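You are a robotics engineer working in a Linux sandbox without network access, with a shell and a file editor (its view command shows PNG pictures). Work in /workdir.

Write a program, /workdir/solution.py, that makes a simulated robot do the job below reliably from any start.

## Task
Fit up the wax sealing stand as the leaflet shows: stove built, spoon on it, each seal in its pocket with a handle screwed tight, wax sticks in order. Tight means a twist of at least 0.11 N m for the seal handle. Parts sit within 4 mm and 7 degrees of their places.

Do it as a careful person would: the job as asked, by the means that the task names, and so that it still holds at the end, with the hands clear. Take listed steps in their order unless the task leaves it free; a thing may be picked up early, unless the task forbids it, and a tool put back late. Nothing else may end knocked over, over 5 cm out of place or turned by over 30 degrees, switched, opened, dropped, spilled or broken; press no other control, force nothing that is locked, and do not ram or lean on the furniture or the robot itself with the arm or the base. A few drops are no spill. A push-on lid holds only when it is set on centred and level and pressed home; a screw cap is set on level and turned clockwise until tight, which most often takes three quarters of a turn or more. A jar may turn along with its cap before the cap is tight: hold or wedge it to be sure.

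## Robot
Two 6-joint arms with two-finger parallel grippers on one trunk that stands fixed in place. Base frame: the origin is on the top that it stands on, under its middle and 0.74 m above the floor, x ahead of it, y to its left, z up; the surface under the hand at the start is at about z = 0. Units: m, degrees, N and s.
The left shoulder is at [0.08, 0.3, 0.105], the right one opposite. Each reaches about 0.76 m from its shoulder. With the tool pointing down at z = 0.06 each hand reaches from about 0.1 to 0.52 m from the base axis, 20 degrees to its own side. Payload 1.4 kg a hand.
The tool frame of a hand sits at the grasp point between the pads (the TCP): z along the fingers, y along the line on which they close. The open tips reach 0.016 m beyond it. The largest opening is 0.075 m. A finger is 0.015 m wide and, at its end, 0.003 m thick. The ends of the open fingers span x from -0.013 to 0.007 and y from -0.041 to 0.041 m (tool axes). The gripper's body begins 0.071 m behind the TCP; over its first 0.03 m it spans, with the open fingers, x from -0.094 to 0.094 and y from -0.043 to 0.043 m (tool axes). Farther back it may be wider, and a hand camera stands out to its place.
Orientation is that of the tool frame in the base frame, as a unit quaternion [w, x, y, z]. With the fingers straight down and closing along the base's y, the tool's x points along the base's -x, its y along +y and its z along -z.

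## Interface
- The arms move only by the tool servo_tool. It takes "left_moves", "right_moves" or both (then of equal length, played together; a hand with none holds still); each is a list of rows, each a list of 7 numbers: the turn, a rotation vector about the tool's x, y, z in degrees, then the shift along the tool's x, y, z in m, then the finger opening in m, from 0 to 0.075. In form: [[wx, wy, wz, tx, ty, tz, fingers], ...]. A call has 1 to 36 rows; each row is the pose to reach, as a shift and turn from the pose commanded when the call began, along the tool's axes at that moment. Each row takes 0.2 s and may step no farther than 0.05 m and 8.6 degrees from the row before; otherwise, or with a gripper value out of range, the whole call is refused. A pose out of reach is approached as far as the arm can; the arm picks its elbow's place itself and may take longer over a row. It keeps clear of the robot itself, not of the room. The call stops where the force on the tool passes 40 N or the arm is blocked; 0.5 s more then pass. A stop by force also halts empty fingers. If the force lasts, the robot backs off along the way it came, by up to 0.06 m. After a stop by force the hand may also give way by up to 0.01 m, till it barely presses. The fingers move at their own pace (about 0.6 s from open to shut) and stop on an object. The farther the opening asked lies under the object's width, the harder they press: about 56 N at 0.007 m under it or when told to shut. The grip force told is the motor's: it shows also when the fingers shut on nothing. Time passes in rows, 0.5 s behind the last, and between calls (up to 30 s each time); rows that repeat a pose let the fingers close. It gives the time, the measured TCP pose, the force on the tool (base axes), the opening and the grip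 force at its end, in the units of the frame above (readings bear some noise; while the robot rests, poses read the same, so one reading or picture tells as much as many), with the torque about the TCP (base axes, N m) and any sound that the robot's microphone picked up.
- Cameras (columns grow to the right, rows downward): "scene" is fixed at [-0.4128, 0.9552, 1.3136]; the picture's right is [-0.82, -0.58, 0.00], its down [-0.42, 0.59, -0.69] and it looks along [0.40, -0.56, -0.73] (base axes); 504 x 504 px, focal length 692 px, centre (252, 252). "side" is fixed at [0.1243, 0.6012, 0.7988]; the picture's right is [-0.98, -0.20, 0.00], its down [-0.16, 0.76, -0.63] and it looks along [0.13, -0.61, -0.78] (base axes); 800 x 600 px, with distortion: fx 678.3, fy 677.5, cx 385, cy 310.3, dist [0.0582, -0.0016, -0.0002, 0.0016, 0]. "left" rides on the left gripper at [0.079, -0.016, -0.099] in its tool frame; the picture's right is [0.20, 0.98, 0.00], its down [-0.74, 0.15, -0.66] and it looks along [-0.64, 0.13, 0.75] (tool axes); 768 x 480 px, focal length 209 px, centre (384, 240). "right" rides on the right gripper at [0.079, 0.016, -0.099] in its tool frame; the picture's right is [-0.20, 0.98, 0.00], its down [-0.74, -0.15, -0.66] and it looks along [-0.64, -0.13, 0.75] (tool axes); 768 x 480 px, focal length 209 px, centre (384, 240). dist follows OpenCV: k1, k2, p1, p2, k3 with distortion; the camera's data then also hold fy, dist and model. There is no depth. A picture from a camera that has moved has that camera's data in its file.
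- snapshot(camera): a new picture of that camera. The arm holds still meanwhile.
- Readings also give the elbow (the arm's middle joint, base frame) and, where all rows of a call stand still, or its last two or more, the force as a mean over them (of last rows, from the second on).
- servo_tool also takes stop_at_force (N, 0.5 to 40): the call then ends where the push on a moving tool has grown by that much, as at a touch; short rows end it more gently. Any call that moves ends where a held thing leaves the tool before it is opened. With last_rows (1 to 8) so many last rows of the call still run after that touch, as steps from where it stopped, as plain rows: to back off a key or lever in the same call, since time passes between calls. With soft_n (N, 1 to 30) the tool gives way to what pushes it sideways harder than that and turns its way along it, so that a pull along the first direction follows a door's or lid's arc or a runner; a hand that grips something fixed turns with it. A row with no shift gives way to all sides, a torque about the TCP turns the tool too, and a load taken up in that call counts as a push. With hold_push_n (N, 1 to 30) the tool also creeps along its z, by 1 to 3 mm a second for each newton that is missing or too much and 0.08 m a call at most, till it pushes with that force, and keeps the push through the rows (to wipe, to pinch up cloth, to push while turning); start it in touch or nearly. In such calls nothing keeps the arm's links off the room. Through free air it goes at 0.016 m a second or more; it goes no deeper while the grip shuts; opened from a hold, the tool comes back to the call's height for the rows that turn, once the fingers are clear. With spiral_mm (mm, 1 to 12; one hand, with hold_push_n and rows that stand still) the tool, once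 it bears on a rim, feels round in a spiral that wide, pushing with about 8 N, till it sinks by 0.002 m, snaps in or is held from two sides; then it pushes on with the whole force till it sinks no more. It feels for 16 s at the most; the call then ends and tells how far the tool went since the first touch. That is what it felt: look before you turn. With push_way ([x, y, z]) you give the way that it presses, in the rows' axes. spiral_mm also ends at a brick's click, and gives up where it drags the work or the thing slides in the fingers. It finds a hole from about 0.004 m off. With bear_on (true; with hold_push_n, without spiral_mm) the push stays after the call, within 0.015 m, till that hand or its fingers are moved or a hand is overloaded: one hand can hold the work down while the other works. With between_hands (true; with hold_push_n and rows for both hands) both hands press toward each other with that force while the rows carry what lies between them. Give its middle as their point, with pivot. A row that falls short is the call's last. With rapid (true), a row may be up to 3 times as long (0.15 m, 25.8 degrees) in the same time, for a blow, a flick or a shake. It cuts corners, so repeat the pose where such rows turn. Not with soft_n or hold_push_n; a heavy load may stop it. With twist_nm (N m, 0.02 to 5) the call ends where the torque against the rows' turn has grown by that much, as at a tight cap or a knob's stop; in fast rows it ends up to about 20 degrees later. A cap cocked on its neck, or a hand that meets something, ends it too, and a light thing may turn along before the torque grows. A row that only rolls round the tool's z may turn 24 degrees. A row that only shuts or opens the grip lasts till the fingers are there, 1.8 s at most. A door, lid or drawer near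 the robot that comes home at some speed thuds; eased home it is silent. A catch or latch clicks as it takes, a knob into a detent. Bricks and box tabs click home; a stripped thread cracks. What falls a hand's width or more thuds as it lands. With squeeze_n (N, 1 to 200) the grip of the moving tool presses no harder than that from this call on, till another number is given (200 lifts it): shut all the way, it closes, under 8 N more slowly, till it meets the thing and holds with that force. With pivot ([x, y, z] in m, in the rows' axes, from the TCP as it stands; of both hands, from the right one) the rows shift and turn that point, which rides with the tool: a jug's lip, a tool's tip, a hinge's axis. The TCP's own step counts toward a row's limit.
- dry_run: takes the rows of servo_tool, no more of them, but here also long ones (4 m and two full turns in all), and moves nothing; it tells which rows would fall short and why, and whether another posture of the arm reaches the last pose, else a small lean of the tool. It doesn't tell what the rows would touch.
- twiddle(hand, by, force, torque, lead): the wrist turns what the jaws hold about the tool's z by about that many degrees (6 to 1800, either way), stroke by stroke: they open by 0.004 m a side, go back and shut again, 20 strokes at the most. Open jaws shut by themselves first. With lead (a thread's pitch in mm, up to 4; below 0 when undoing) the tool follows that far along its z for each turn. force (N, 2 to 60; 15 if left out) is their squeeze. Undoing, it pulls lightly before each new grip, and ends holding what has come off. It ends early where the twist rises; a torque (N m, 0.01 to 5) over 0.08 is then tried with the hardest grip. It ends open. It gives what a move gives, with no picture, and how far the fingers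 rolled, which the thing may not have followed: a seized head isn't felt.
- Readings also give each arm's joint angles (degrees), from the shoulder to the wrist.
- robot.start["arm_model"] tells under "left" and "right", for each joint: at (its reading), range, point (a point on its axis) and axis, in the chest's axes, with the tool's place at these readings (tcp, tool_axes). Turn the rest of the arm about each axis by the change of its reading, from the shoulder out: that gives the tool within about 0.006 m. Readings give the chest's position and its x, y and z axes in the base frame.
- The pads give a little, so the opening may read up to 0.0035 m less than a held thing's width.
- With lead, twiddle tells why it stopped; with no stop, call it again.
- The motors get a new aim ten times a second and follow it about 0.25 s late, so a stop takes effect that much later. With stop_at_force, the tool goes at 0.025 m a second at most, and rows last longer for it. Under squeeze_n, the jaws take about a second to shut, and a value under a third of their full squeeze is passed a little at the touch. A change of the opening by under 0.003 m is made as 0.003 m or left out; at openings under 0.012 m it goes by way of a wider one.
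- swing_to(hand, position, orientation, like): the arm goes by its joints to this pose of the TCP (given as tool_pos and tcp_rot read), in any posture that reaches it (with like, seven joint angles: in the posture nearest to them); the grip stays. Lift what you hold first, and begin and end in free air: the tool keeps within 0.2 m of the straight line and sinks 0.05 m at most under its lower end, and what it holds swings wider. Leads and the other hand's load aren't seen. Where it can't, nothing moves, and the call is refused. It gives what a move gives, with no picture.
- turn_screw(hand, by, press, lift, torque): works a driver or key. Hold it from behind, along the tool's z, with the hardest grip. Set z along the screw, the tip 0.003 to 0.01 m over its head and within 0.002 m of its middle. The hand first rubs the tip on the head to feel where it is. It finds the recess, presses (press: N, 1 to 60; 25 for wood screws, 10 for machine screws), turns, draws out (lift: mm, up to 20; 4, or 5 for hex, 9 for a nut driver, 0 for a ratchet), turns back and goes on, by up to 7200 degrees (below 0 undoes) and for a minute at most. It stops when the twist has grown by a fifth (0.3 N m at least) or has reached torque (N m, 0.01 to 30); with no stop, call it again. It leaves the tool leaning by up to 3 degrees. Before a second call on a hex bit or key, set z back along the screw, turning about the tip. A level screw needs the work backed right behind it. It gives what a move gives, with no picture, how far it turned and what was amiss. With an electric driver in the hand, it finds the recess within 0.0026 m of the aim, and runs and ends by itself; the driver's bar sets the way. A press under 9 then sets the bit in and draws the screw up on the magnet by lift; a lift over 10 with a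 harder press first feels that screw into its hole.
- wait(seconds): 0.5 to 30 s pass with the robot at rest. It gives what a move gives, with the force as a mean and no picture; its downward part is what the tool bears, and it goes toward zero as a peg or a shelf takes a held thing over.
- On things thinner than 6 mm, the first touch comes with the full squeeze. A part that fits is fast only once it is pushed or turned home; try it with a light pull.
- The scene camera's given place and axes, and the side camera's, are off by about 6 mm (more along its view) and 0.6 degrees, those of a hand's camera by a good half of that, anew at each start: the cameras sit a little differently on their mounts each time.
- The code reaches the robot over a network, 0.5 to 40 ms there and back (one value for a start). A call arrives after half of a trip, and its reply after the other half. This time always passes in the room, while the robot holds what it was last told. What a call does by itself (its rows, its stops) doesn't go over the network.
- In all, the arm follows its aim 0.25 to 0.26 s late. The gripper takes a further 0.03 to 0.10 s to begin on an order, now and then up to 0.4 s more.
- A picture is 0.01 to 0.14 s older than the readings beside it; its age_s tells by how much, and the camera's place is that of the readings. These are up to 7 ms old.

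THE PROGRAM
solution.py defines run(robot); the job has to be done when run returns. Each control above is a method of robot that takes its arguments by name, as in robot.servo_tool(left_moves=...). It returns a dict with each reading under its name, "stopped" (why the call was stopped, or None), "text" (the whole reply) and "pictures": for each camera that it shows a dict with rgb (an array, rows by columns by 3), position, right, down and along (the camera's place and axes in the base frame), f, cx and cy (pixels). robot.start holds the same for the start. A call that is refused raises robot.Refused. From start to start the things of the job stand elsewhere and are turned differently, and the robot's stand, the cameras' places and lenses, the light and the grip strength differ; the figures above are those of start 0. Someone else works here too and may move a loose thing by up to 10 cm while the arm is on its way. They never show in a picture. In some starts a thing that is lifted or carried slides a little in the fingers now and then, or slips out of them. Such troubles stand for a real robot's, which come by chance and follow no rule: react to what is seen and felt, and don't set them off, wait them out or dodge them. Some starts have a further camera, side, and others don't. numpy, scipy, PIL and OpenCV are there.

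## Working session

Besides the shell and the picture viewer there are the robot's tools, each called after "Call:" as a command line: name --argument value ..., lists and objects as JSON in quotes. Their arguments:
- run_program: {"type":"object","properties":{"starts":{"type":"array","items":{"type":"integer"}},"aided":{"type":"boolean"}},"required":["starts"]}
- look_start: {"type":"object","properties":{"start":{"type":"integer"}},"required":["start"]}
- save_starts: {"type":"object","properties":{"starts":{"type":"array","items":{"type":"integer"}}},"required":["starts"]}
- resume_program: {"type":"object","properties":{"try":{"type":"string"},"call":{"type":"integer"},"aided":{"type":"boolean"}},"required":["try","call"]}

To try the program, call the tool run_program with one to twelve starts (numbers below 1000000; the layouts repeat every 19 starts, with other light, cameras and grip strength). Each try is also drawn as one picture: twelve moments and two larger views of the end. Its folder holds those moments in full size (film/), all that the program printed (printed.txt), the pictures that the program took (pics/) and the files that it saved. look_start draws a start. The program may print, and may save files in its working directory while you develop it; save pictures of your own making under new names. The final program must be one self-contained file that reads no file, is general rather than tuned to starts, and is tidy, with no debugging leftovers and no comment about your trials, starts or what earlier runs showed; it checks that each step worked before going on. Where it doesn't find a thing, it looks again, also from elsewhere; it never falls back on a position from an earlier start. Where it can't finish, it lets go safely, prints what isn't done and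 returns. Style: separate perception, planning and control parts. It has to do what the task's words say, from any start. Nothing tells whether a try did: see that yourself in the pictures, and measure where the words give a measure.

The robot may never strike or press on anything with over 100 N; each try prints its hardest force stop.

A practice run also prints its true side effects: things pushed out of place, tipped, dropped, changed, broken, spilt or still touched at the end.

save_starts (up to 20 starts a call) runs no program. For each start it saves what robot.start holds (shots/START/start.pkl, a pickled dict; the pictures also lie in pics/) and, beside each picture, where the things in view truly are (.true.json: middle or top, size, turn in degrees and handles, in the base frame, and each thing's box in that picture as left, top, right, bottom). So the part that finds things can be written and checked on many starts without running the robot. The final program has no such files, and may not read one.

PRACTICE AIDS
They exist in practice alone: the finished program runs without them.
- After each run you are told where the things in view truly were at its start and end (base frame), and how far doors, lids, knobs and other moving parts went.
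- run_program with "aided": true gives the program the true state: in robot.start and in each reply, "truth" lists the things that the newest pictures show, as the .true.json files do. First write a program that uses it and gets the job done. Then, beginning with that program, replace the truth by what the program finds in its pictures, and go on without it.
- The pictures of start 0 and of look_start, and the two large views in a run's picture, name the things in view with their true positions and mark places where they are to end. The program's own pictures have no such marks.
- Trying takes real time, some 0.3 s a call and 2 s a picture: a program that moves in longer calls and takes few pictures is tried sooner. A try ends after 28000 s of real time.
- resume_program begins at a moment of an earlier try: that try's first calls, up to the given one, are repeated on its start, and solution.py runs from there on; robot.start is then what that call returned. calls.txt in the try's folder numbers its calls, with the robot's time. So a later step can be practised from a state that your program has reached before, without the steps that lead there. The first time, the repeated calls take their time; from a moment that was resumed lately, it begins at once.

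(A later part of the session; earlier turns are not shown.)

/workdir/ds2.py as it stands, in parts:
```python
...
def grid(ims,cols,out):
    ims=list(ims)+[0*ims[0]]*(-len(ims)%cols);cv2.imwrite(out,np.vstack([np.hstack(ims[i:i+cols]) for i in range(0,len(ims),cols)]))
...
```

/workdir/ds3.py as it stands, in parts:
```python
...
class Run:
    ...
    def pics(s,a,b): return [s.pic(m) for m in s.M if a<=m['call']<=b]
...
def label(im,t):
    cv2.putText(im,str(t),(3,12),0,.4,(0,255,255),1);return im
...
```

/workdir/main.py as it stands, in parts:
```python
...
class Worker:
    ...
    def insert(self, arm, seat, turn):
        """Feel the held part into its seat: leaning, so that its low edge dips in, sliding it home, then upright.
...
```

```bash
cd /workdir; for s in 3013 3015 3017 3019; do echo == $s; grep -E "TROUBLE|INJECT|shov|staging|Error|END|no jam|seek" runs/028_start$s/my.txt | cut -c1-170 | head -70; done
```

```text
== 3013
TROUBLE the hexagon seal is not where it was t 155/69 attempt:2457 fill:2446 pick:2139
 seek 0.13 [('hexagon seal', array([ -14., -208.,   23.]), '(-15 -208 23 y66 t0)')]
 seek 0.13 [('seal handle', array([-99., -97.,  20.]), '(-99 -97 20 y10 t85)')]
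  shove -2.3 0.4 -1.8 | 0.2 0.6 -0.0 [-2.2 -0.2  0.5]
  shove -13.4 -0.4 -1.6 | -0.6 3.0 0.0 [-4.7  1.   0.5]
INJECT jam
TROUBLE injected jam t 300/161 attempt:2457 fill:2447 place:2326 insert:46
 seek 0.13 [('seal handle', array([ -80., -100.,   20.]), '(-80 -100 20 y0 t85)')]
 seek 0.13 [('seal handle', array([ -46., -173.,   20.]), '(-47 -173 20 y-64 t85)')]
  shove -1.9 -2.3 -1.2 | -0.3 0.2 -0.3 [-1.1 -1.9 -0.6]
  shove -0.4 -11.5 0.2 | -2.6 -0.0 -1.0 [-1.3 -4.6  1. ]
INJECT jam
TROUBLE injected jam t 379/209 attempt:2457 fill:2447 place:2326 insert:46
 seek 0.13 [('seal handle', array([ -45., -156.,   20.]), '(-45 -155 20 y68 t84)')]
 seek 0.13 [('seal handle', array([-90., -28.,  20.]), '(-90 -28 20 y-158 t85)')]
  shove -0.7 0.3 -0.2 | -0.4 0.2 -0.2 [-1.6 -1.6  0.3]
  shove -13.8 -0.8 -0.2 | -0.2 3.0 0.2 [-4.6 -1.5  1. ]
INJECT jam
TROUBLE injected jam t 458/255 attempt:2457 fill:2447 place:2326 insert:46
 seek 0.13 [('seal handle', array([-87., -32.,  20.]), '(-87 -32 20 y-23 t85)')]
 staging seal handle right [-144.9 -140.    17. ] 4.945142265076134 7.774257845759597
 seek 0.13 [('seal handle', array([-180., -144.,   20.]), '(-180 -144 20 y78 t84)')]
 shoving seal handle left [[-97.8 -77.8  28.4]
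  shove 3.1 -1.5 1.3 | -0.1 -0.2 0.2 [ 1.2 -2.7  0.7]
  shove -0.1 -2.0 2.1 | -0.5 -0.4 0.0 [ 1.2 -1.6  0.5]
  shove -0.6 -1.7 2.3 | -0.5 -0.1 -0.3 [ 0.7 -2.4  1.2]
  shove 0.6 -2.1 2.2 | -0.7 -0.2 -0.3 [ 0.6 -2.   1.7]
  shove 0.2 -1.5 2.1 | -0.4 -0.0 0.0 [ 1.2 -2.4  0.8]
  shove 0.8 -2.6 1.8 | -0.8 -0.5 -0.1 [ 0.7 -4.   1.6]
  shove -0.3 0.5 0.7 | -0.0 0.2 -0.2 [ 1.3 -3.2  1.4]
  shove 0.9 -1.8 0.3 | -0.1 0.1 0.1 [ 1.4 -2.7  2.2]
  shove 0.7 0.4 -0.1 | -0.3 -0.2 -0.1 [-0.7 -1.6  1.8]
TROUBLE there is no way to take the seal handle to its place t 652/343 attempt:2457 fill:2443 plan:2428
 seek 0.13 [('seal handle', array([-89.,  36.,  20.]), '(-89 36 20 y-33 t85)')]
 staging seal handle right [-197.6 -189.6   17. ] 3.6427431944429234 inf
 seek 0.13 [('seal handle', array([-182., -221.,   20.]), '(-182 -221 20 y-160 t85)')]
 shoving seal handle right [[ -80.8  -51.    27. ]
  shove 0.3 1.8 0.4 | 0.1 0.0 0.1 [0.8 1.4 1.3]
  shove 0.2 1.7 0.9 | 0.1 -0.1 0.1 [1.1 2.2 0.1]
  shove -0.3 1.1 0.3 | 0.2 -0.2 -0.2 [1.7 2.3 1. ]
  shove 1.2 1.6 0.4 | 0.3 -0.1 0.1 [1.1 1.8 0.9]
  shove 1.4 1.0 0.3 | 0.3 -0.1 0.1 [1.1 2.9 1.1]
  shove -0.4 -0.6 0.4 | 0.1 0.0 -0.0 [1.4 1.7 0.5]
  shove -1.0 1.4 0.1 | 0.1 -0.1 0.1 [0.7 2.6 0.7]
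  shove 0.5 -0.2 0.3 | 0.2 -0.3 -0.2 [-0.2  2.1 -0.3]
  shove 1.1 0.1 0.2 | -0.1 -0.2 0.0 [ 0.4  1.2 -0.4]
TROUBLE there is no way to take the seal handle to its place t 826/426 attempt:2457 fill:2443 plan:2428
 seek 0.13 [('seal handle', array([ -80., -161.,   20.]), '(-80 -161 20 y7 t85)')]
END [] 951/488
== 3015
 seek 0.13 [('seal handle', array([-93., -62.,  20.]), '(-93 -63 20 y1 t85)')]
  shove -1.2 1.3 0.0 | 0.4 -0.1 0.3 [-1.6 -0.5 -0.3]
  shove -9.6 0.1 0.1 | 0.3 2.4 -0.1 [-4.3 -0.2  0.4]
INJECT jam
TROUBLE injected jam t 259/142 attempt:2457 fill:2447 place:2326 insert:46
 seek 0.13 [('seal handle', array([-80., -61.,  19.]), '(-79 -62 20 y0 t85)')]
 seek 0.13 [('seal handle', array([ -38., -172.,   20.]), '(-38 -172 20 y-79 t85)')]
  shove -0.2 -0.5 0.8 | -0.2 0.1 -0.1 [-1.1 -1.1 -0.7]
  shove 1.9 -9.8 1.7 | -2.1 -0.7 -1.1 [-0.3 -2.2  0.5]
INJECT jam
TROUBLE injected jam t 336/193 attempt:2457 fill:2447 place:2326 insert:46
 seek 0.13 [('seal handle', array([ -37., -153.,   20.]), '(-38 -152 20 y53 t85)')]
no jam place
 shoving seal handle right [[   9.8 -151.7   28. ]
  shove 1.0 0.6 -0.3 | 0.1 -0.1 0.0 [ 2.3  1.3 -0.5]
  shove 1.0 0.5 1.6 | 0.3 -0.4 0.1 [3.  0.4 0.6]
  shove 3.6 1.2 2.3 | 0.3 -0.6 0.0 [ 2.4 -0.2  1.2]
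  shove 2.3 0.7 2.5 | 0.3 -0.9 0.1 [2.9 1.  1.5]
  shove 4.8 1.0 2.6 | 0.2 -0.9 0.0 [2.2 0.5 2.3]
TROUBLE there is no way to take the seal handle to its place t 441/245 attempt:2457 fill:2443 plan:2428
 seek 0.13 [('seal handle', array([ -71., -159.,   20.]), '(-71 -159 20 y57 t85)')]
TROUBLE there is no way to take the seal handle to its place t 514/291 attempt:2457 fill:2443 plan:2428
TROUBLE there is no way to take the seal handle to its place t 546/304 attempt:2457 fill:2443 plan:2428
TROUBLE there is no way to take the seal handle to its place t 575/315 attempt:2457 fill:2443 plan:2428
TROUBLE there is no way to take the seal handle to its place t 649/341 attempt:2457 fill:2443 plan:2428
TROUBLE there is no way to take the seal handle to its place t 689/356 attempt:2457 fill:2443 plan:2428
TROUBLE there is no way to take the seal handle to its place t 728/367 attempt:2457 fill:2443 plan:2428
TROUBLE there is no way to take the seal handle to its place t 804/395 attempt:2457 fill:2443 plan:2428
TROUBLE there is no way to take the seal handle to its place t 832/406 attempt:2457 fill:2443 plan:2428
TROUBLE there is no way to take the seal handle to its place t 859/415 attempt:2457 fill:2443 plan:2428
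END ['seal handle'] 924/442
== 3017
TROUBLE stopped in row 7 (right hand): the held thing left the tool; the commanded pose is now the measured one t 153/73 attempt:2457 fill:2447 place:2326 insert:50 inser
 seek 0.13 [('hexagon seal', array([  50., -121.,   52.]), '(50 -121 53 y-95 t0)')]
 seek 0.13 [('seal handle', array([ -30., -172.,   20.]), '(-30 -172 20 y63 t85)')]
  shove -3.0 -2.0 -2.4 | -0.5 0.7 -0.1 [-1.  -0.8 -1.1]
  shove -2.3 -13.7 -1.9 | -2.8 0.5 -1.3 [-1.1 -4.5  0.2]
INJECT jam
TROUBLE injected jam t 290/166 attempt:2457 fill:2447 place:2326 insert:46
 seek 0.13 [('seal handle', array([ -25., -160.,   20.]), '(-25 -160 20 y68 t85)')]
 seek 0.13 [('seal handle', array([ -98., -113.,   20.]), '(-98 -113 20 y169 t85)')]
  shove -2.1 0.0 -1.2 | -0.0 0.3 0.0 [-2.3 -1.1  0.1]
  shove -13.8 -1.1 -1.3 | -0.5 2.9 -0.2 [-4.6  1.2  0.2]
INJECT jam
TROUBLE injected jam t 375/213 attempt:2457 fill:2447 place:2326 insert:46
 seek 0.13 [('seal handle', array([ -82., -115.,   20.]), '(-82 -115 20 y5 t85)')]
TROUBLE the seal handle does not go in t 513/295 attempt:2457 fill:2447 place:2326 insert:50 insert:2321
 seek 0.13 [('seal handle', array([-142.,  -59.,   20.]), '(-142 -59 20 y117 t85)')]
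 seek 0.13 [('seal handle', array([ -44., -175.,   20.]), '(-45 -175 20 y-95 t85)')]
  shove -2.5 -2.0 -1.3 | -0.2 0.7 -0.2 [-2.  -0.3 -0.8]
  shove -3.6 -11.6 -1.0 | -2.3 0.7 -0.8 [-2.6 -3.8  0. ]
INJECT jam
TROUBLE injected jam t 660/386 attempt:2457 fill:2447 place:2326 insert:46
 seek 0.13 [('seal handle', array([ -50., -158.,   19.]), '(-50 -157 20 y-87 t85)')]
 shoving seal handle right [[  -4.9 -152.9   27.4]
  shove 1.0 -0.1 0.2 | 0.2 -0.0 -0.4 [ 2.6 -0.1 -0.3]
  shove -1.1 -0.3 0.5 | 0.0 0.2 -0.3 [ 1.2 -0.3 -0.7]
  shove 1.9 0.4 1.0 | 0.1 -0.3 -0.0 [1.1 0.5 1.1]
  shove -0.7 -0.2 0.1 | -0.1 0.5 0.2 [2.5 1.  0.4]
  shove 1.8 -0.0 -0.0 | 0.1 -0.4 0.1 [0.5 0.3 0.7]
  shove -2.5 -0.3 -0.2 | -0.2 0.4 0.2 [0.9 0.5 0. ]
  shove -0.8 -1.2 0.4 | -0.1 0.4 -0.0 [1.6 0.8 0. ]
  shove 0.2 -0.4 -0.1 | 0.1 0.0 -0.1 [1.7 0.8 0.6]
  shove 0.6 -0.1 -0.1 | 0.1 -0.2 -0.1 [1.9 0.2 0.7]
TROUBLE there is no way to take the seal handle to its place t 737/418 attempt:2457 fill:2443 plan:2428
 seek 0.13 [('seal handle', array([-155., -169.,   20.]), '(-155 -169 20 y-107 t85)')]
 shoving seal handle right [[ -76.8 -159.9   28.5]
  shove -1.0 -0.8 -1.0 | 0.0 0.4 -0.2 [1.  0.2 1.1]
  shove 1.2 -0.2 -0.5 | -0.0 0.1 -0.4 [ 1.7 -0.5  0.3]
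  shove -1.9 -1.3 -0.7 | -0.3 0.6 -0.0 [ 1.7 -1.4 -0.2]
  shove 2.0 0.8 0.1 | 0.3 -0.3 0.1 [2.2 0.4 0.7]
  shove -2.1 0.0 -0.7 | -0.1 0.6 -0.1 [1.6 0.1 0.1]
  shove 1.6 0.8 0.6 | 0.0 -0.2 0.1 [ 0.9 -0.3  0. ]
  shove 0.5 -0.7 -0.4 | 0.2 -0.0 -0.2 [ 1.4  0.5 -0.2]
  shove -1.2 -0.1 -0.4 | -0.1 0.2 -0.1 [ 1.2 -0.3 -1.2]
  shove 1.7 2.1 1.1 | 0.5 -0.4 0.2 [ 0.7  0.2 -1.4]
TROUBLE there is no way to take the seal handle to its place t 832/472 attempt:2457 fill:2443 plan:2428
 seek 0.13 [('seal handle', array([-96., -64.,  20.]), '(-96 -64 20 y117 t85)')]
END [] 961/536
== 3019
 seek 0.13 [('seal handle', array([-100., -110.,   20.]), '(-100 -111 20 y178 t85)')]
  shove -1.4 1.1 -0.1 | -0.1 0.4 0.2 [-1.5  0.2 -0.7]
  shove -9.7 0.1 -0.1 | 0.3 2.1 -0.1 [-3.5 -0.9  1.4]
INJECT jam
TROUBLE injected jam t 250/160 attempt:2457 fill:2447 place:2326 insert:46
 seek 0.13 [('seal handle', array([ -81., -112.,   22.]), '(-82 -112 20 y174 t85)')]
 seek 0.13 [('seal handle', array([ -39., -171.,   20.]), '(-39 -171 20 y78 t85)')]
  shove 0.3 -1.7 -0.0 | -0.2 0.2 -0.3 [-0.4 -1.6 -0.7]
  shove 2.8 -8.5 0.0 | -2.1 -0.8 -0.4 [-0.1 -2.5  0.1]
INJECT jam
TROUBLE injected jam t 322/202 attempt:2457 fill:2447 place:2326 insert:46
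 seek 0.13 [('seal handle', array([ -36., -153.,   20.]), '(-37 -153 20 y87 t85)')]
 seek 0.13 [('seal handle', array([  50., -170.,   20.]), '(50 -170 20 y-78 t85)')]
  shove -1.6 -2.6 -0.9 | -0.2 0.3 -0.4 [-1.7 -0.5 -1. ]
  shove 3.2 -10.5 0.8 | -2.3 -0.4 -1.1 [-1.  -3.4  0.1]
INJECT jam
TROUBLE injected jam t 394/244 attempt:2457 fill:2447 place:2326 insert:46
 seek 0.13 [('seal handle', array([  52., -153.,   21.]), '(53 -153 20 y-61 t85)')]
 staging seal handle right [ -69.6 -237.6   17. ] 3.743844946621143 inf
 seek 0.13 [('seal handle', array([-100., -221.,   20.]), '(-100 -221 20 y-106 t84)')]
 shoving seal handle right [[ -80.9  -65.1   29. ]
  shove 0.2 1.1 -1.0 | 0.0 -0.1 0.2 [0.9 1.7 0.5]
  shove -0.2 0.4 0.5 | 0.3 0.2 0.1 [0.9 0.3 0.4]
  shove 0.3 1.5 0.9 | -0.0 -0.1 0.1 [0.8 1.3 0.4]
  shove 1.2 1.4 1.3 | 0.5 -0.1 -0.0 [0.6 2.1 2.1]
  shove 1.7 2.0 1.0 | 0.4 -0.3 0.2 [0.7 1.9 1.9]
  shove 0.9 0.6 1.1 | 0.3 -0.4 0.3 [0.9 1.1 1.8]
  shove -1.6 -2.0 -1.4 | -0.4 0.7 -0.2 [0.9 1.4 0.5]
  shove -3.6 -1.9 -1.4 | -0.5 0.6 -0.1 [ 0.2  1.3 -0.6]
  shove -1.2 -0.6 -1.3 | 0.1 0.3 -0.2 [1.1 0.7 0.4]
TROUBLE there is no way to take the seal handle to its place t 585/338 attempt:2457 fill:2443 plan:2428
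 seek 0.13 [('seal handle', array([ -85., -203.,   20.]), '(-85 -203 20 y-154 t85)')]
 shoving seal handle right [[  10.8 -159.2   28. ]
TROUBLE the hand does not get behind the seal handle t 696/390 attempt:2457 fill:2443 plan:2427 dislodge:2438 shove:2238
 seek 0.13 [('seal handle', array([ -43., -158.,   20.]), '(-43 -158 20 y79 t85)'), ('seal handle', False, False)]
 seek 0.24 [('seal handle', False, False)]
 seek inf [('seal handle', False, False)]
 seek inf [('seal handle', False, False)]
 seek inf [('seal handle', False, False)]
 seek inf [('seal handle', False, False)]
TROUBLE no seal handle is to be found t 1303/671 attempt:2457 fill:2442 at_hand:2405
 seek inf [('seal handle', False, False)]
 seek inf [('seal handle', False, False)]
TROUBLE no seal handle is to be found t 1551/780 attempt:2457 fill:2442 at_hand:2405
 seek 0.13 [('hexagon seal', array([  36., -106.,   52.]), '(36 -104 47 y-90 t11)')]
TROUBLE the hexagon seal is not where it was t 1635/808 attempt:2457 fill:2446 pick:2139
 seek 0.13 [('hexagon seal', array([  38., -103.,   48.]), '(37 -103 48 y-88 t22)')]
 seek inf [('seal handle', False, False)]
 seek inf [('seal handle', False, False)]
TROUBLE no seal handle is to be found t 1923/942 attempt:2457 fill:2442 at_hand:2405
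    if float(main.now(job).split('/')[0])>1900: raise RuntimeError('dev cap')
RuntimeError: dev cap
```

```bash
cd /workdir && grep -n "" runs/028_start3019/my.txt | awk -F: '$1>150' | grep -n -A75 "shoving seal handle right \[\[  10.8" | cut -d- -f2- | cut -c1-150
```

```text
159.2   28. ]
229: [ -54.2 -159.2   28. ]]
230:TROUBLE the hand does not get behind the seal handle t 696/390 attempt:2457 fill:2443 plan:2427 dislodge:2438 shove:2238
231:   route cost 20.5
232: survey 4 0.24 3 0
233:    track seal handle -0.1 0.4 0.1 | 0.0 -0.1 -0.0 227 0.19
234:    track seal handle -0.0 -0.1 -0.0 | -0.0 -0.0 -0.0 196 0.10
235:    track seal handle -0.2 0.5 0.8 | 0.5 0.2 0.0 338 0.64
236:    track oval seal -0.1 -0.3 -0.1 | 0.3 -0.0 0.2 134 0.81
237: survey 38 0.28 5 0
238:      seal handle [  37. -104.   94.] [-0.  -0.4  0.9] 275 0.40 0.52 False
239:      seal handle [  38. -100.   74.] [ 0. -0.  1.] 252 0.23 0.38 False
240:      seal handle [ -43. -158.   20.] [-1.   0.1  0.1] 317 0.71 0.78 True
241:      seal handle [ 58. -88.  50.] [-0.3  1.   0.1] 281 0.18 0.18 True
242:      seal handle [ 54. -98.  50.] [-1.   0.1  0.1] 250 0.19 -0.02 True
243:      seal handle [ 88. -66.  45.] [-0.8  0.6  0.1] 359 0.11 0.15 True
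244:      seal handle [ 83. -60.  41.] [-0.9  0.3  0.1] 341 0.17 0.23 True
245:      seal handle [ 45. -96.  74.] [0. 0. 1.] 285 0.20 0.39 False
246:      seal handle [ 57. -73.  74.] [-0. -0.  1.] 378 0.11 0.14 False
247:      seal handle [ 87. -55.  46.] [-0.5  0.8  0.1] 365 0.20 0.18 True
248:      seal handle [ 71. -74.  74.] [-0. -0.  1.] 363 0.08 0.06 False
249: seek 0.13 [('seal handle', array([ -43., -158.,   20.]), '(-43 -158 20 y79 t85)'), ('seal handle', False, False)]
250: survey 94 0.24 9 0
251:      seal handle [ 12. 162.  52.] [ 0.7  0.7 -0.3] 69 0.50 0.00 False
252:      seal handle [ 44. 154.  15.] [-0.8  0.6 -0.1] 20 0.63 0.00 False
253:      seal handle [  9. 153.  57.] [-0.8  0.6 -0.2] 77 0.52 0.00 False
254:      seal handle [ 10. 139.  50.] [-1.  -0.2  0.1] 102 0.42 0.01 True
255:      seal handle [ 39. -99.  74.] [0. 0. 1.] 317 0.24 0.04 False
256:      seal handle [ 39. 148.  74.] [-0. -0.  1.] 165 0.23 0.00 False
257:      seal handle [ 29. 133.  75.] [0.4 0.  0.9] 161 0.31 0.00 False
258:      seal handle [ 52. 155.  71.] [-0.4  0.1  0.9] 192 0.27 0.06 False
259: seek 0.24 [('seal handle', False, False)]
260: survey 207 0.31 11 0
261:      seal handle [  31. -103.   74.] [-0.2 -0.3  0.9] 175 0.29 0.06 False
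262:      seal handle [  40. -107.   74.] [-0.  0.  1.] 231 0.25 0.08 False
263: seek inf [('seal handle', False, False)]
264:   route cost 782.3
265:  refused [89.9 12.6 66.6 84.7 90.9 54.6] -0.03698401720453498
266:   route cost 652.4
267: survey 315 0.23 23 29
268:      seal handle [ 47. -81.  50.] [-1.  -0.2  0.1] 266 0.25 -0.21 True
269:      seal handle [112. -48.  18.] [-0.8  0.5  0.1] 414 0.13 -0.04 True
270:      seal handle [ 40. -64.  45.] [-1.  -0.2 -0.2] 127 0.45 -0.24 False
271:      seal handle [ 57. -76.  50.] [-1.  -0.2  0.1] 302 0.17 -0.20 True
272:      seal handle [ 50. -82.  72.] [ 0.5 -0.2  0.9] 270 0.31 -0.08 False
273:      seal handle [ 31. -94.  75.] [-0.5 -0.1  0.8] 312 0.40 0.12 False
274: seek inf [('seal handle', False, False)]
275:seal handle right 5.99 [[23.0, -12.0, 144.0, 9.0, 92.0, 27.0], [11.0, 19.0, 120.0, 45.0, 39.0, 81.0]] t 1022/539
276:    track seal handle -0.1 0.2 0.2 | 0.0 -0.1 0.3 128 0.61
277:  pick 0.03 0.4 0.3 1.7 | 0.5 -0.3 -0.8 [ 30  10   0  15 153  69]
278:    track seal handle -0.1 0.2 0.3 | 0.0 -0.2 0.2 242 0.58
279:  pick 0.012 1.4 -0.2 1.6 | 0.3 -0.1 -0.1 [  0   1   0  10 137  76]
280:    track seal handle -0.1 0.2 0.5 | 0.0 -0.4 0.3 323 0.57
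281:  pick 0 0.3 -0.0 0.5 | -0.0 -0.2 -0.1 [  0   0   0   9 121  75]
282:  gripped 0.0156 0.016
283:   in hand 0.1 -0.0 -1.3 | -0.0 -0.9 -0.1 55 0.53 0.63 1.4 0.0156  T(-0 -0 -0 t84/84)
284:   in hand 0.0 -0.0 -0.1 | -0.1 -1.0 -0.1 53 0.59 0.64 1.2 0.0156  T(0 0 -0 t8/7)
285:   in hand 0.2 -0.0 0.1 | -0.1 -0.7 -0.1 54 0.51 0.51 1.1 0.0156  T(1 1 1 t8/7)
286:  hover -60.0 1.0 -0.5 -1.5 | 0.0 -0.1 -0.1 [ 68  34   0  17 180  79] [0.4 0.4 0.7]
287:   in hand 0.1 -0.0 -0.1 | -0.1 -0.8 -0.1 53 0.54 0.54 1.0 0.0156  T(1 1 -0 t0/1)
288:  felt 0.8 -0.6 -2.5 | 0.0 -0.4 -0.4 [ 0.  -0.4  2.6] [0.3 0.2 1. ]
289:   in hand 0.1 -0.1 -0.1 | -0.1 -0.7 -0.1 54 0.56 0.56 1.0 0.0156  T(1 1 0 t0/1)
290:  down 0.7 -0.4 -2.5 | 0.2 -0.4 -0.2 [-1.8  0.3  3.2] [0.3 0.1 0.4]
291:    track seal handle -0.0 -0.3 1.3 | -0.5 0.1 0.0 148 0.52
292:  seated True (-32 -73 90 y-33 t0)
293:   route cost 148.7
294: survey 207 0.31 11 1
295:      seal handle [ 46. -79.  50.] [-1.  -0.1  0.1] 239 0.25 -0.20 True
296:      seal handle [  39. -101.   74.] [0. 0. 1.] 244 0.25 0.15 False
297: seek inf [('seal handle', False, False)]
298:   route cost 319.3
299: survey 315 0.23 28 8
300:      seal handle [ 57. -87.  50.] [-1.  -0.2  0.1] 305 0.23 0.17 True
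301:      seal handle [ 72. -73.  49.] [-0.8  0.6  0.1] 320 0.20 0.22 True
302:      seal handle [ 47. -94.  74.] [-0.  0.  1.] 265 0.20 0.24 False
303:      seal handle [ 84. -58.  45.] [-1.  -0.   0.1] 413 0.18 0.18 True
```

```bash
cd /workdir && sed -n 1,135p src/45_plan.py; grep -n "sqrt(longest" -B14 -A8 src/40_kin.py
```

```text
class Relief:
    """The height of everything over the table, widened by a series of margins."""

    CORNER, SIZE = np.array([-0.6, -0.7]), np.array([1000, 1400])  # a pixel is a millimetre
    MARGINS = np.array([0, 1, 2, 3, 4, 6, 9, 13, 20])

    def __init__(self, bodies):
        pieces = [carry(pose, solid.rings[k:k + 2].reshape(-1, 3)) for shape, pose in bodies
                  for solid in shape.solids for k in range(len(solid.rings) - 1)]
        heights = np.zeros(self.SIZE, np.float32)
        for piece in sorted(pieces, key=lambda piece: piece[:, 2].max()):
            hull = cv2.convexHull((16000 * (piece[:, :2] - self.CORNER)[:, ::-1]).astype(np.int32))
            cv2.fillConvexPoly(heights, hull, float(piece[:, 2].max()), shift=4)
        layers = []
        for margin in range(self.MARGINS[-1] + 1):
            if margin in self.MARGINS:
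                layers.append(heights)
            brush = cv2.getStructuringElement(cv2.MORPH_RECT if margin % 2 else cv2.MORPH_CROSS, (3, 3))
            heights = cv2.dilate(heights, brush)
        self.layers = np.stack(layers, -1)

    def clearance(self, points, drop=0.0):
        """How far each set of points, lowered by drop, is sideways from whatever is higher; negative inside things."""
        index = np.clip((1000 * (points[..., :2] - self.CORNER)).round().astype(int), 0, self.SIZE - 1)
        free = self.layers[index[..., 0], index[..., 1]] <= points[..., 2:] - drop
        return 1e-3 * np.r_[-1, self.MARGINS][free.all(-2).sum(-1)]

    def tightness(self, tools, links, openings, drop=0.0, wanted=0.0):
        """How hemmed in the hand is: 0 with room to spare, 1 in touch."""
        fingers = np.concatenate([on_finger(FINGER, side, 0) + side * np.multiply.outer(openings, Y / 2)[..., None, :]
                                  for side in (-1, 1)], -2)
        fingers = carry(tools, fingers)
        tips = np.tile(FINGER[:, 2] > -0.005, 2)
        groups = [(fingers[:, tips], -0.0005, 0.006), (fingers[:, ~tips], 0.0, 0.009),
                  (carry(tools, HAND), 0.006, 0.02), (carry(links, WRIST), 0.01, 0.02)]
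        grazing = 0.4 * (self.clearance(fingers[:, tips], drop + 0.003) < 0)
        return np.max([grazing] + [1 - self.clearance(points, low + drop) / max(room, wanted)
                                   for points, low, room in groups], 0)


def backed(tools, distance):
    """Tool poses drawn back upward, in the plane of the pads."""
    closing = tools[..., :3, 1]
    return shifted(tools, distance * unit(Z - closing * closing[..., 2:]))


def rate(arm, tools, openings, relief, drop=0.0):
    """The cost of each tool pose for an arm; infinite where it is out of reach or too tight."""
    shape, tools = tools.shape[:-2], tools.reshape(-1, 4, 4)
    openings = np.broadcast_to(openings, shape).ravel()
    joints, links = arm.calibration.joints_for(tools)
    costs = np.full(len(tools), np.inf)
    for chunk in np.array_split(np.flatnonzero(arm.kinematics.room(joints) > rad(3)), len(tools) // 500 + 1):
        tightness = relief.tightness(tools[chunk], links[chunk], openings[chunk], drop)
        strain = arm.kinematics.strain(joints[chunk])
        costs[chunk] = np.where((tightness < 0.7) & (strain < 4), 4 * tightness ** 2 + strain, np.inf)
    return costs.reshape(shape)


def joint_steps(start, end):
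    count = int(np.abs((end - start) / rad([4, 4, 4, 6, 6, 7])).max()) + 1
    return np.linspace(start, end, count + 1)[1:]


def plan_route(arm, goal, opening, relief):
    """A path of joint vectors to a goal: up, across and down, high enough to pass over everything."""
    kinematics = arm.kinematics
    lowest = carry(arm.load.pose, arm.load.part.kind.shape.corners) if arm.load else [0.016 * Z]

    def cost(start, end, crossing):
        joints = np.linspace(start, end, 2 * len(joint_steps(start, end)) + 1)
        if kinematics.room(joints).min() < min(0, kinematics.room(arm.joints)):
            return np.inf
        tools = arm.calibration.predict(joints, 0)
        links, corners = arm.calibration.joints_for(tools)[1], carry(tools, lowest)
        total = 0.015 * len(joints) + 0.3 * kinematics.crowding(joints).sum()
        for drop, wanted, weight in [(0.0, 0.006, 20), (0.02, 0.02, 2)][:1 + crossing]:
            tightness = relief.tightness(tools, links, opening, drop, wanted)
            total += weight * np.sum(np.maximum(tightness, 1 - relief.clearance(corners, drop) / wanted) ** 4)
        far = np.linalg.norm(tools[0, :2, 3] - tools[-1, :2, 3]) > 0.03
        return total + crossing * far * 100 * np.clip(STAND_TOP + 0.01 - corners[..., 2].min(-1), 0, None).sum()

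    lifts = [(0, 0)] + [(rise, pull * rise) for rise in (0.025, 0.05, 0.09, 0.14) for pull in (0, 0.6)]
    ups, downs = ([(cost(end, top, False), top) for top in (kinematics.lifted(end, *lift) for lift in lifts)
                   if np.isfinite(top).all()] for end in (arm.joints, goal))
    best, path = np.inf, None
    pairs = sorted(itertools.product(ups, downs), key=lambda pair: pair[0][0] + pair[1][0])
    for (rising, up), (sinking, down) in pairs:
        total = rising + sinking + cost(up, down, True) if rising + sinking < best else np.inf
        if total < best:
            best, path = total, np.vstack([joint_steps(arm.joints, up), joint_steps(up, down), joint_steps(down, goal)])
    if path is None:
        raise Refusal('there is no free way for the arm')
    if best > 8: log('   route cost %.1f' % best)
    return path


HOVER, FINGER_ROOM = 0.03, 0.006


@dataclass
class Plan:
    cost: float
    arm: 'Arm'
    grasp: np.ndarray   # the tool's pose in the part
    width: float
    room: float         # beside each finger on the way in
    target: np.ndarray  # the part's pose at the end


def rate_grasps(arm, tools, widths, relief, room=FINGER_ROOM, hover=HOVER):
    """The cost of gripping or letting go at tool poses, with the way in from above."""
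    above = arm.calibration.joints_for(backed(tools, hover))[0]
    usable = (arm.kinematics.room(above) > rad(2)) & (np.abs(tools[..., 2, 1]) < 0.7)
    costs = np.where(usable, 3 * tools[..., 2, 1] ** 2, np.inf)
    costs[usable] += rate(arm, tools[usable], np.broadcast_to(widths, usable.shape)[usable] + 2 * room, relief)
    costs[np.isfinite(costs)] += arm.kinematics.strain(above[np.isfinite(costs)])
    return costs


def plan_move(arms, kind, pose, targets, relief):
    """The best arm, grasp and target to take a part from its pose to one of the targets; None if there is none."""
    plans = []
    for arm, (room, cost) in itertools.product(arms, [(FINGER_ROOM, 0), (FINGER_ROOM / 2, 1.5)]):
        taking = rate_grasps(arm, pose @ kind.grasps.tools, kind.grasps.widths, relief, room) + kind.grasps.costs + cost
        usable = taking < min([plan.cost for plan in plans], default=np.inf)
        grasps = kind.grasps[usable]
        costs = taking[usable] + rate_grasps(arm, targets[:, None] @ grasps.tools, grasps.widths, relief)
        if np.isfinite(costs).any():
            target, k = np.unravel_index(costs.argmin(), costs.shape)
            plans.append(Plan(costs.min(), arm, grasps.tools[k], grasps.widths[k], room, targets[target]))
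    return min(plans, key=lambda plan: plan.cost, default=None)


def free_places(kind, rests, relief):
51-        return joints, frame(wrist, spin(Z, azimuth) @ spin(Y, -pitch))
52-
53-    def folded(self, out, up):
54-        """The shoulder and elbow angles that bring the forearm's end so far out and up from the shoulder."""
55-        with np.errstate(invalid='ignore'):
56-            elbow = np.arccos((out ** 2 + up ** 2 - self.upper ** 2 - self.fore ** 2) / (2 * self.upper * self.fore))
57-        shoulder = np.arctan2(out, up) - np.arctan2(self.fore * np.sin(elbow), self.upper + self.fore * np.cos(elbow))
58-        return shoulder, elbow + self.bend
59-
60-    def lifted(self, joints, rise, pull):
61-        """The posture with the wrist higher and nearer, and with the hand pitched alike as far as it can be."""
62-        angles = np.array([joints[1], joints[1] + joints[2] - self.bend])
63-        out, up = np.array([np.sin(angles), np.cos(angles)]) @ [self.upper, self.fore] + [-pull, rise]
64-        longest = max(0.97 * (self.upper + self.fore), np.hypot(out + pull, up - rise))
65:        shoulder, elbow = self.folded(min(out, np.sqrt(longest ** 2 - up ** 2)), up)
66-        wrist = min(joints[1:4].sum() - shoulder - elbow, max(joints[3], self.limits[1, 3] - rad(4)))
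67-        return np.r_[joints[0], shoulder, elbow, wrist, joints[4:]]
68-
69-    def room(self, joints):
70-        """How far the joint nearest to a limit is from it; negative out of reach."""
71-        return np.nan_to_num(np.minimum(joints - self.limits[0], self.limits[1] - joints).min(-1), nan=-1.0)
72-
73-    def capsules(self, joints):
```

```bash
cd /workdir && cat src/60_arm.py; sed -n 60,98p src/10_things.py
```

```text
# ========================================================================================================= control

@dataclass
class Load:
    part: Part
    pose: np.ndarray   # in the tool, by the last picture
    known: np.ndarray  # the same, as gripped or as last seen from the side
    opening: float
    doubtful: bool = False  # it may have slid


def between(start, end, step, turn):
    """Poses on the straight way from start to end, the end included."""
    change = gap(end, start)
    count = int(max(np.linalg.norm(change[:3]) / step, np.linalg.norm(change[3:]) / turn)) + 1
    return [nudged(start, change * k / count) for k in range(1, count + 1)]


class Arm:
    """One arm: it moves the tool to true poses in the cell, and calibrates itself with each picture."""

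    # The joints are springs toward their aims, with a friction that grows with their load.
    STIFFNESS, FRICTION, LOAD_FRICTION = np.array([80, 80, 80, 10, 10, 10]), [0.35, 0.27, 0.33, 0.05, 0.08, 0.07], 0.165
    DAMPING = np.array([0, 0, 0, 0.8, 0.8, 0.8])  # in rows: how much longer the wrist takes to follow
    LONGEST_ROW, WIDEST_ROW, MOST_ROWS, CALMING_ROWS = 0.043, rad(7.5), 36, 3

    def __init__(self, robot, side, scene):
        self.robot, self.side, self.scene = robot, side, scene
        start = robot.start
        self.kinematics = Kinematics(start['arm_model'][side], start['chest position'])
        self.calibration = Calibration(self.kinematics, STAND_AHEAD)
        self.joints, self.slack = self.kinematics.rest, np.zeros(6)
        self.read(start)
        self.aim, self.bias, self.fingers = self.joints, np.zeros(6), FULL_OPENING
        axes = np.transpose([start['pictures'][side][key] for key in ('right', 'down', 'along')])
        self.mount = frame([0.0789, 0.016 if side == 'right' else -0.016, -0.0991],
                           rot(rotvec(self.kinematics.tool[:3, :3].T @ axes)))
        self.picture, self.blank, self.load = None, None, None

    # ---- readings

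    def read(self, reply):
        turn = Rotation.from_quat(np.roll(reply[self.side + '_tcp_rot'], -1)).as_matrix()
        joints = self.kinematics.inverse(frame(reply[self.side + '_tool_pos'], turn))[0]
        self.calibration.travel(joints - self.joints)
        self.joints = joints
        self.opening, self.moment = reply[self.side + '_opening'], reply[self.side + '_moment']
        self.force = np.array(reply[self.side + '_force'])  # DEV

    @property
    def tool(self):
        return self.calibration.predict(self.joints, self.slack)

    @property
    def held(self):
        """The pose of the part in the hand."""
        return self.tool @ self.load.pose

    # ---- pictures

    def snap(self):
        return Picture(self.robot.snapshot(camera=self.side)['pictures'][self.side], self.mount, self.opening)

    def look(self, picture=None):
        """Take a picture, find where it was taken from, and learn from that."""
        picture = picture or self.snap()
        guess, slopes, covariance = self.calibration.expect(self.joints, self.slack, self.mount)
        bodies = self.scene.loose() + ([(self.load.part.kind.shape, self.held)] if self.load else [])
        found = self.scene.landmarks.locate(picture, guess, covariance, bodies)
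        if found:
            self.calibration.learn(slopes, covariance, *found)
        picture.located, picture.pose = bool(found), nudged(guess, found[0]) if found else guess
        self.picture = picture
        return picture

    def find_stand(self):
        """Tie the arm to the cell by a first picture of the stand."""
        picture = self.blank = self.snap()
        self.mount = picture.mount = fit_mount([picture], self.mount)
        guess, slopes, covariance = self.calibration.expect(self.joints, self.slack, self.mount)
        information = np.diag(np.r_[[0.005] * 3, rad([1.2] * 3)] ** -2)
        rough = gap(Landmarks.search(picture, guess, np.sqrt(np.diag(covariance))), guess)
        step = np.linalg.solve(np.linalg.inv(covariance) + information, information @ rough)
        self.calibration.learn(slopes, covariance, step, information)
        if not self.look(picture).located:
            self.calibration = Calibration(self.kinematics, STAND_AHEAD)
        return picture.located

    # ---- motion

    def lag(self, joints, torques=0):
        """How far a moving joint trails its aim."""
        return (self.FRICTION + self.LOAD_FRICTION * np.abs(self.kinematics.loads(joints) - torques)) / self.STIFFNESS

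    def path_of(self, tools):
        path = self.calibration.joints_for(tools)[0]
        if self.kinematics.room(path).min() < 0:
            raise Refusal('a pose is out of reach')
        return path

    def aims_for(self, start, path, torques):
        """Aims that lead the joints along a path and exert torques, in spite of friction, play and damping."""
        aims, at = [], start
        path, torques = (np.concatenate([values, [values[-1]] * self.CALMING_ROWS]) for values in (path, torques))
        speeds = np.gradient(np.vstack([start, path]), axis=0)[1:]
        for joints, speed, torque in zip(path, speeds, torques):
            moving = np.abs(joints - at) > rad(0.08)
            self.slack, at = np.where(moving, np.sign(joints - at), self.slack), np.where(moving, joints, at)
            lead = (self.lag(joints, torque) + self.calibration.PLAY) * self.slack + self.DAMPING * speed
            aims.append(at + lead + torque / self.STIFFNESS + self.bias)
        return aims

    def send(self, aims, **options):
        """Play joint aims as rows; returns the reply of the last call."""
        poses, steps = [self.kinematics.forward(self.aim)[0]], [self.aim]
        for aim in aims:
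            count = len(between(poses[-1], self.kinematics.forward(aim)[0], self.LONGEST_ROW, self.WIDEST_ROW))
            for step in np.linspace(steps[-1], aim, count + 1)[1:]:
                steps.append(step)
                poses.append(self.kinematics.forward(step)[0])
        for first in range(0, len(poses) - 1, self.MOST_ROWS):
            rows = inv(poses[first]) @ np.array(poses[first + 1:first + 1 + self.MOST_ROWS])
            rows = np.c_[deg(rotvec(rows[:, :3, :3])), rows[:, :3, 3], np.full(len(rows), self.fingers)]
            moves, postures = {self.side + '_moves': rows.tolist()}, np.array(steps[first + 1:first + 1 + len(rows)])
            try:
                self.rehearse(moves, postures)
                reply = self.robot.servo_tool(**moves, **options)
            except self.robot.Refused as refusal:
                raise Refusal(str(refusal)) from refusal
            self.read(reply)
            self.aim = postures[-1]
            if reply['stopped'] or 'out of reach' in reply['text']:
                self.aim = self.joints + self.bias + (0 if reply['stopped'] else self.lag(self.joints) * self.slack)
                log('  STOP', reply['stopped'], self.opening, self.force)
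                raise Trouble(reply['stopped'] or 'the arm fell short of a pose')
        return reply

    def rehearse(self, moves, postures):
        """Ask the robot beforehand about rows that come near its body or a joint's end."""
        if self.kinematics.elbow_room(postures).min() < 0.04 or self.kinematics.room(postures).min() < rad(2):
            short = re.search(r'fall short: row (\d+)', self.robot.dry_run(**moves)['text'])
            if short:
                self.kinematics.shun(postures[int(short[1]) - 1], 5)
                log('  refused', deg(self.kinematics.shunned[-1]), self.kinematics.elbow_room(self.kinematics.shunned[-1]))
                raise Refusal('the robot would be in its own way')

    def follow(self, path):
        """Move through free air along joint vectors, easing into the last."""
        start = self.joints - self.calibration.PLAY * self.slack
        before = path[-2] if len(path) > 1 else start
        path = np.vstack([path[:-1], before + np.outer([0.7, 1.0], path[-1] - before)])
        reply = self.send(self.aims_for(start, path, 0 * path))
        surplus = self.aim - self.joints - self.lag(self.joints) * self.slack - self.bias
        self.bias = self.bias + np.where(np.abs(self.joints - start) > rad(0.4), 0.6, 0.3) * surplus.clip(-0.02, 0.02)
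        return reply

    def line(self, *poses, step=0.02, turn=rad(5)):
        """Move the tool in straight lines through poses."""
        way = [self.tool]
        for pose in poses:
            way += between(way[-1], pose, step, turn)
        return self.follow(self.path_of(np.array(way[1:])))

    def travel(self, tool):
        """Move to a tool pose over whatever stands in the way."""
        return self.follow(plan_route(self, self.path_of(tool), self.fingers, Relief(self.scene.bodies())))

    def settle(self, goal, tolerance):
        """Bring the tool to the pose that goal() gives, by eye; returns how far it is off."""
        for _ in range(3):
            self.line(goal())
            self.look()
            miss = np.linalg.norm(gap(self.tool, goal())[:3])
            if miss < tolerance:
                break
        return miss

    def press(self, stroke, point):
        """Move in touch. The stroke lists tool poses, each with the force to exert at a point of the tool."""
        poses, forces = (np.array(column) for column in zip(*stroke))
        path = self.path_of(poses)
        tools, points, axes = self.kinematics.forward(path)
        torques = np.sum(np.cross(axes, carry(tools, point) - points) * forces, -1).T
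        return self.send(self.aims_for(path[0], path[1:], torques[1:]))

    def grip(self, opening, squeeze=200):
        self.fingers = float(np.clip(opening, 0, FULL_OPENING))
        return self.send([self.aim], squeeze_n=squeeze)


FINGER_HULLS = [1e-3 * np.array([[-3.5, 0, 14.5], [7.5, 0, 14.8], [7.5, 1.8, 14.4], [7.6, 6.4, -12.5], [7.6, 0, -12.5],
                                 [-27, 0, -12.5]]),
                1e-3 * np.array([[7.6, 6.4, -12.5], [7.6, 0, -12.5], [-27, 0, -12.5], [8, 0, -66], [8, 30, -66],
                                 [-70, 0, -66], [-70, 30, -66]])]
BODY_HULL = np.array(list(itertools.product((-0.08, 0.0), (-0.06, 0.06), (-0.064, -0.1))))


def on_finger(points, side, opening):
    return np.c_[points[:, 0], side * (points[:, 1] + opening / 2), points[:, 2]]


def finger_points(depths):
    """Points on a finger's pad and on its back, at depths along the tool's z."""
    knots = [-0.066, -0.0365, -0.0125, 0.015]
    points = []
    for z in depths:
        rear = np.interp(z, knots, [-0.07, -0.047, -0.027, -0.0035])
        thick = np.interp(z, knots, [0.03, 0.0163, 0.0064, 0.002])
        points += [(x, w, z) for x in np.linspace(rear, 0.0076, int((0.0076 - rear) / 0.007) + 2) for w in (0, thick)]
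    return np.array(points)


def block_points(low, high, step=0.02):
    axes = [np.linspace(a, b, int((b - a) / step) + 2) for a, b in zip(low, high)]
    points = np.array(list(itertools.product(*axes)))
    return points[((points == low) | (points == high)).any(1)]


FINGER = finger_points([0.015, 0.01, 0.004, -0.003, -0.0125, -0.023, -0.0365, -0.05])
HAND = np.vstack([block_points([-0.09, -0.052, -0.1], [0.008, 0.052, -0.068]),
                  block_points([-0.074, -0.03, -0.19], [-0.014, 0.03, -0.12], 0.035),
                  block_points([0.068, -0.03, -0.128], [0.105, 0.03, -0.088], 0.025)])
WRIST = block_points([-0.03, -0.03, -0.03], [0.08, 0.03, 0.1], 0.04)
# Balls (x, y, z, radius) that the robot keeps clear of its own body: the camera, the gripper's body, the fingers.
HAND_BALLS = np.array([(0.088, 0, -0.107, 0.03)]
                      + [(x, y, -0.08, 0.03) for x in (-0.085, -0.04, 0.005) for y in (-0.045, 0, 0.045)]
                      + [(x, side * y, z, 0.005) for side in (-1, 1)
                         for x, y, z in [(0.005, 0.04, 0.012), (0.008, 0.05, -0.03), (-0.03, 0.045, -0.02)]])
```

```bash
cd /workdir && cat > tmp/v3019.py <<'E'
import sys,os; sys.path.insert(0,'/workdir')
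from ds3 import *
R=Run('028_start3019')
for i in range(376,396):
    n,k,r=R.L[i]
    t=[(t['name'][:7],((np.array(t['centre'])-R.S)*1e3).round().tolist(),round(t['tilt'])) for t in r.get('truth',[]) if t['name'] in('hexagon seal','seal handle')]
    print(i,n,{a:len(b) if isinstance(b,list) else b for a,b in k.items()},r.get('right_force'),t)
P=R.pics(378,392)
grid([label(cv2.resize(cv2.imread(p.file),(480,300)),p.call) for p in P[:6]],2,'/workdir/tmp/v.png')
E
./py tmp/v3019.py
```

```text
376 servo_tool {'right_moves': 8} [0.0, -0.9, -2.1] [('hexagon', [36.0, -106.0, 45.0], 0), ('seal ha', [36.0, -106.0, 90.0], 0), ('seal ha', [36.0, -40.0, 90.0], 0), ('seal ha', [-36.0, -157.0, 20.0], 85)]
377 snapshot {'camera': 'right'} None [('hexagon', [36.0, -106.0, 45.0], 0), ('seal ha', [36.0, -106.0, 90.0], 0), ('seal ha', [36.0, -40.0, 90.0], 0), ('seal ha', [-36.0, -157.0, 20.0], 85)]
378 servo_tool {'right_moves': 18} [-0.5, -1.0, 0.7] [('hexagon', [36.0, -106.0, 45.0], 0), ('seal ha', [36.0, -106.0, 90.0], 0), ('seal ha', [36.0, -40.0, 90.0], 0), ('seal ha', [-36.0, -157.0, 20.0], 85)]
379 snapshot {'camera': 'right'} None [('hexagon', [36.0, -106.0, 45.0], 0), ('seal ha', [36.0, -106.0, 90.0], 0), ('seal ha', [36.0, -40.0, 90.0], 0), ('seal ha', [-36.0, -157.0, 20.0], 85)]
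380 servo_tool {'right_moves': 10} [-0.7, -0.8, -0.8] [('hexagon', [36.0, -106.0, 45.0], 0), ('seal ha', [36.0, -106.0, 90.0], 0), ('seal ha', [36.0, -40.0, 90.0], 0), ('seal ha', [-36.0, -157.0, 20.0], 85)]
381 snapshot {'camera': 'right'} None [('hexagon', [36.0, -106.0, 45.0], 0), ('seal ha', [36.0, -106.0, 90.0], 0), ('seal ha', [36.0, -40.0, 90.0], 0), ('seal ha', [-36.0, -157.0, 20.0], 85)]
382 servo_tool {'right_moves': 1, 'squeeze_n': 15} [-0.1, -0.5, -0.2] [('hexagon', [36.0, -106.0, 45.0], 0), ('seal ha', [36.0, -106.0, 90.0], 0), ('seal ha', [36.0, -40.0, 90.0], 0), ('seal ha', [-36.0, -157.0, 20.0], 85)]
383 servo_tool {'right_moves': 22} [0.3, 0.0, 0.7] [('hexagon', [36.0, -106.0, 45.0], 0), ('seal ha', [36.0, -106.0, 90.0], 0), ('seal ha', [36.0, -40.0, 90.0], 0), ('seal ha', [-36.0, -157.0, 20.0], 85)]
384 snapshot {'camera': 'right'} None [('hexagon', [36.0, -106.0, 45.0], 0), ('seal ha', [36.0, -106.0, 90.0], 0), ('seal ha', [36.0, -40.0, 90.0], 0), ('seal ha', [-36.0, -157.0, 20.0], 85)]
385 servo_tool {'right_moves': 6} [-1.2, -0.7, 4.7] [('hexagon', [37.0, -105.0, 45.0], 5), ('seal ha', [39.0, -102.0, 90.0], 5), ('seal ha', [36.0, -40.0, 90.0], 0), ('seal ha', [-36.0, -157.0, 20.0], 85)]
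386 snapshot {'camera': 'right'} None [('hexagon', [37.0, -105.0, 45.0], 5), ('seal ha', [39.0, -102.0, 90.0], 5), ('seal ha', [36.0, -40.0, 90.0], 0), ('seal ha', [-36.0, -157.0, 20.0], 85)]
387 servo_tool {'right_moves': 5} [0.3, -1.1, 6.4] [('hexagon', [37.0, -105.0, 45.0], 5), ('seal ha', [39.0, -102.0, 90.0], 5), ('seal ha', [36.0, -40.0, 90.0], 0), ('seal ha', [-36.0, -157.0, 20.0], 85)]
388 snapshot {'camera': 'right'} None [('hexagon', [37.0, -105.0, 45.0], 5), ('seal ha', [39.0, -102.0, 90.0], 5), ('seal ha', [36.0, -40.0, 90.0], 0), ('seal ha', [-36.0, -157.0, 20.0], 85)]
389 servo_tool {'right_moves': 5} [-0.2, -2.0, 7.5] [('hexagon', [37.0, -105.0, 45.0], 5), ('seal ha', [39.0, -102.0, 90.0], 5), ('seal ha', [36.0, -40.0, 90.0], 0), ('seal ha', [-36.0, -157.0, 20.0], 85)]
390 snapshot {'camera': 'right'} None [('hexagon', [37.0, -105.0, 45.0], 5), ('seal ha', [39.0, -102.0, 90.0], 5), ('seal ha', [36.0, -40.0, 90.0], 0), ('seal ha', [-36.0, -157.0, 20.0], 85)]
391 servo_tool {'right_moves': 1, 'squeeze_n': 200} [-0.1, -0.4, 2.2] [('hexagon', [37.0, -105.0, 46.0], 10), ('seal ha', [41.0, -98.0, 91.0], 10), ('seal ha', [36.0, -40.0, 90.0], 0), ('seal ha', [-36.0, -157.0, 20.0], 85)]
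392 servo_tool {'right_moves': 8} [0.7, 0.2, -1.1] [('hexagon', [37.0, -105.0, 46.0], 10), ('seal ha', [41.0, -98.0, 91.0], 10), ('seal ha', [36.0, -40.0, 90.0], 0), ('seal ha', [-43.0, -158.0, 20.0], 85)]
393 servo_tool {'right_moves': 20} [1.0, 1.2, 0.8] [('hexagon', [37.0, -105.0, 46.0], 10), ('seal ha', [41.0, -98.0, 91.0], 10), ('seal ha', [36.0, -40.0, 90.0], 0), ('seal ha', [-43.0, -158.0, 20.0], 85)]
394 snapshot {'camera': 'right'} None [('hexagon', [37.0, -105.0, 46.0], 10), ('seal ha', [41.0, -98.0, 91.0], 10), ('seal ha', [36.0, -40.0, 90.0], 0), ('seal ha', [-43.0, -158.0, 20.0], 85)]
395 servo_tool {'right_moves': 15} [-0.2, 0.6, 1.3] [('hexagon', [37.0, -105.0, 46.0], 10), ('seal ha', [41.0, -98.0, 91.0], 10), ('seal ha', [36.0, -40.0, 90.0], 0), ('seal ha', [-43.0, -158.0, 20.0], 85)]
```

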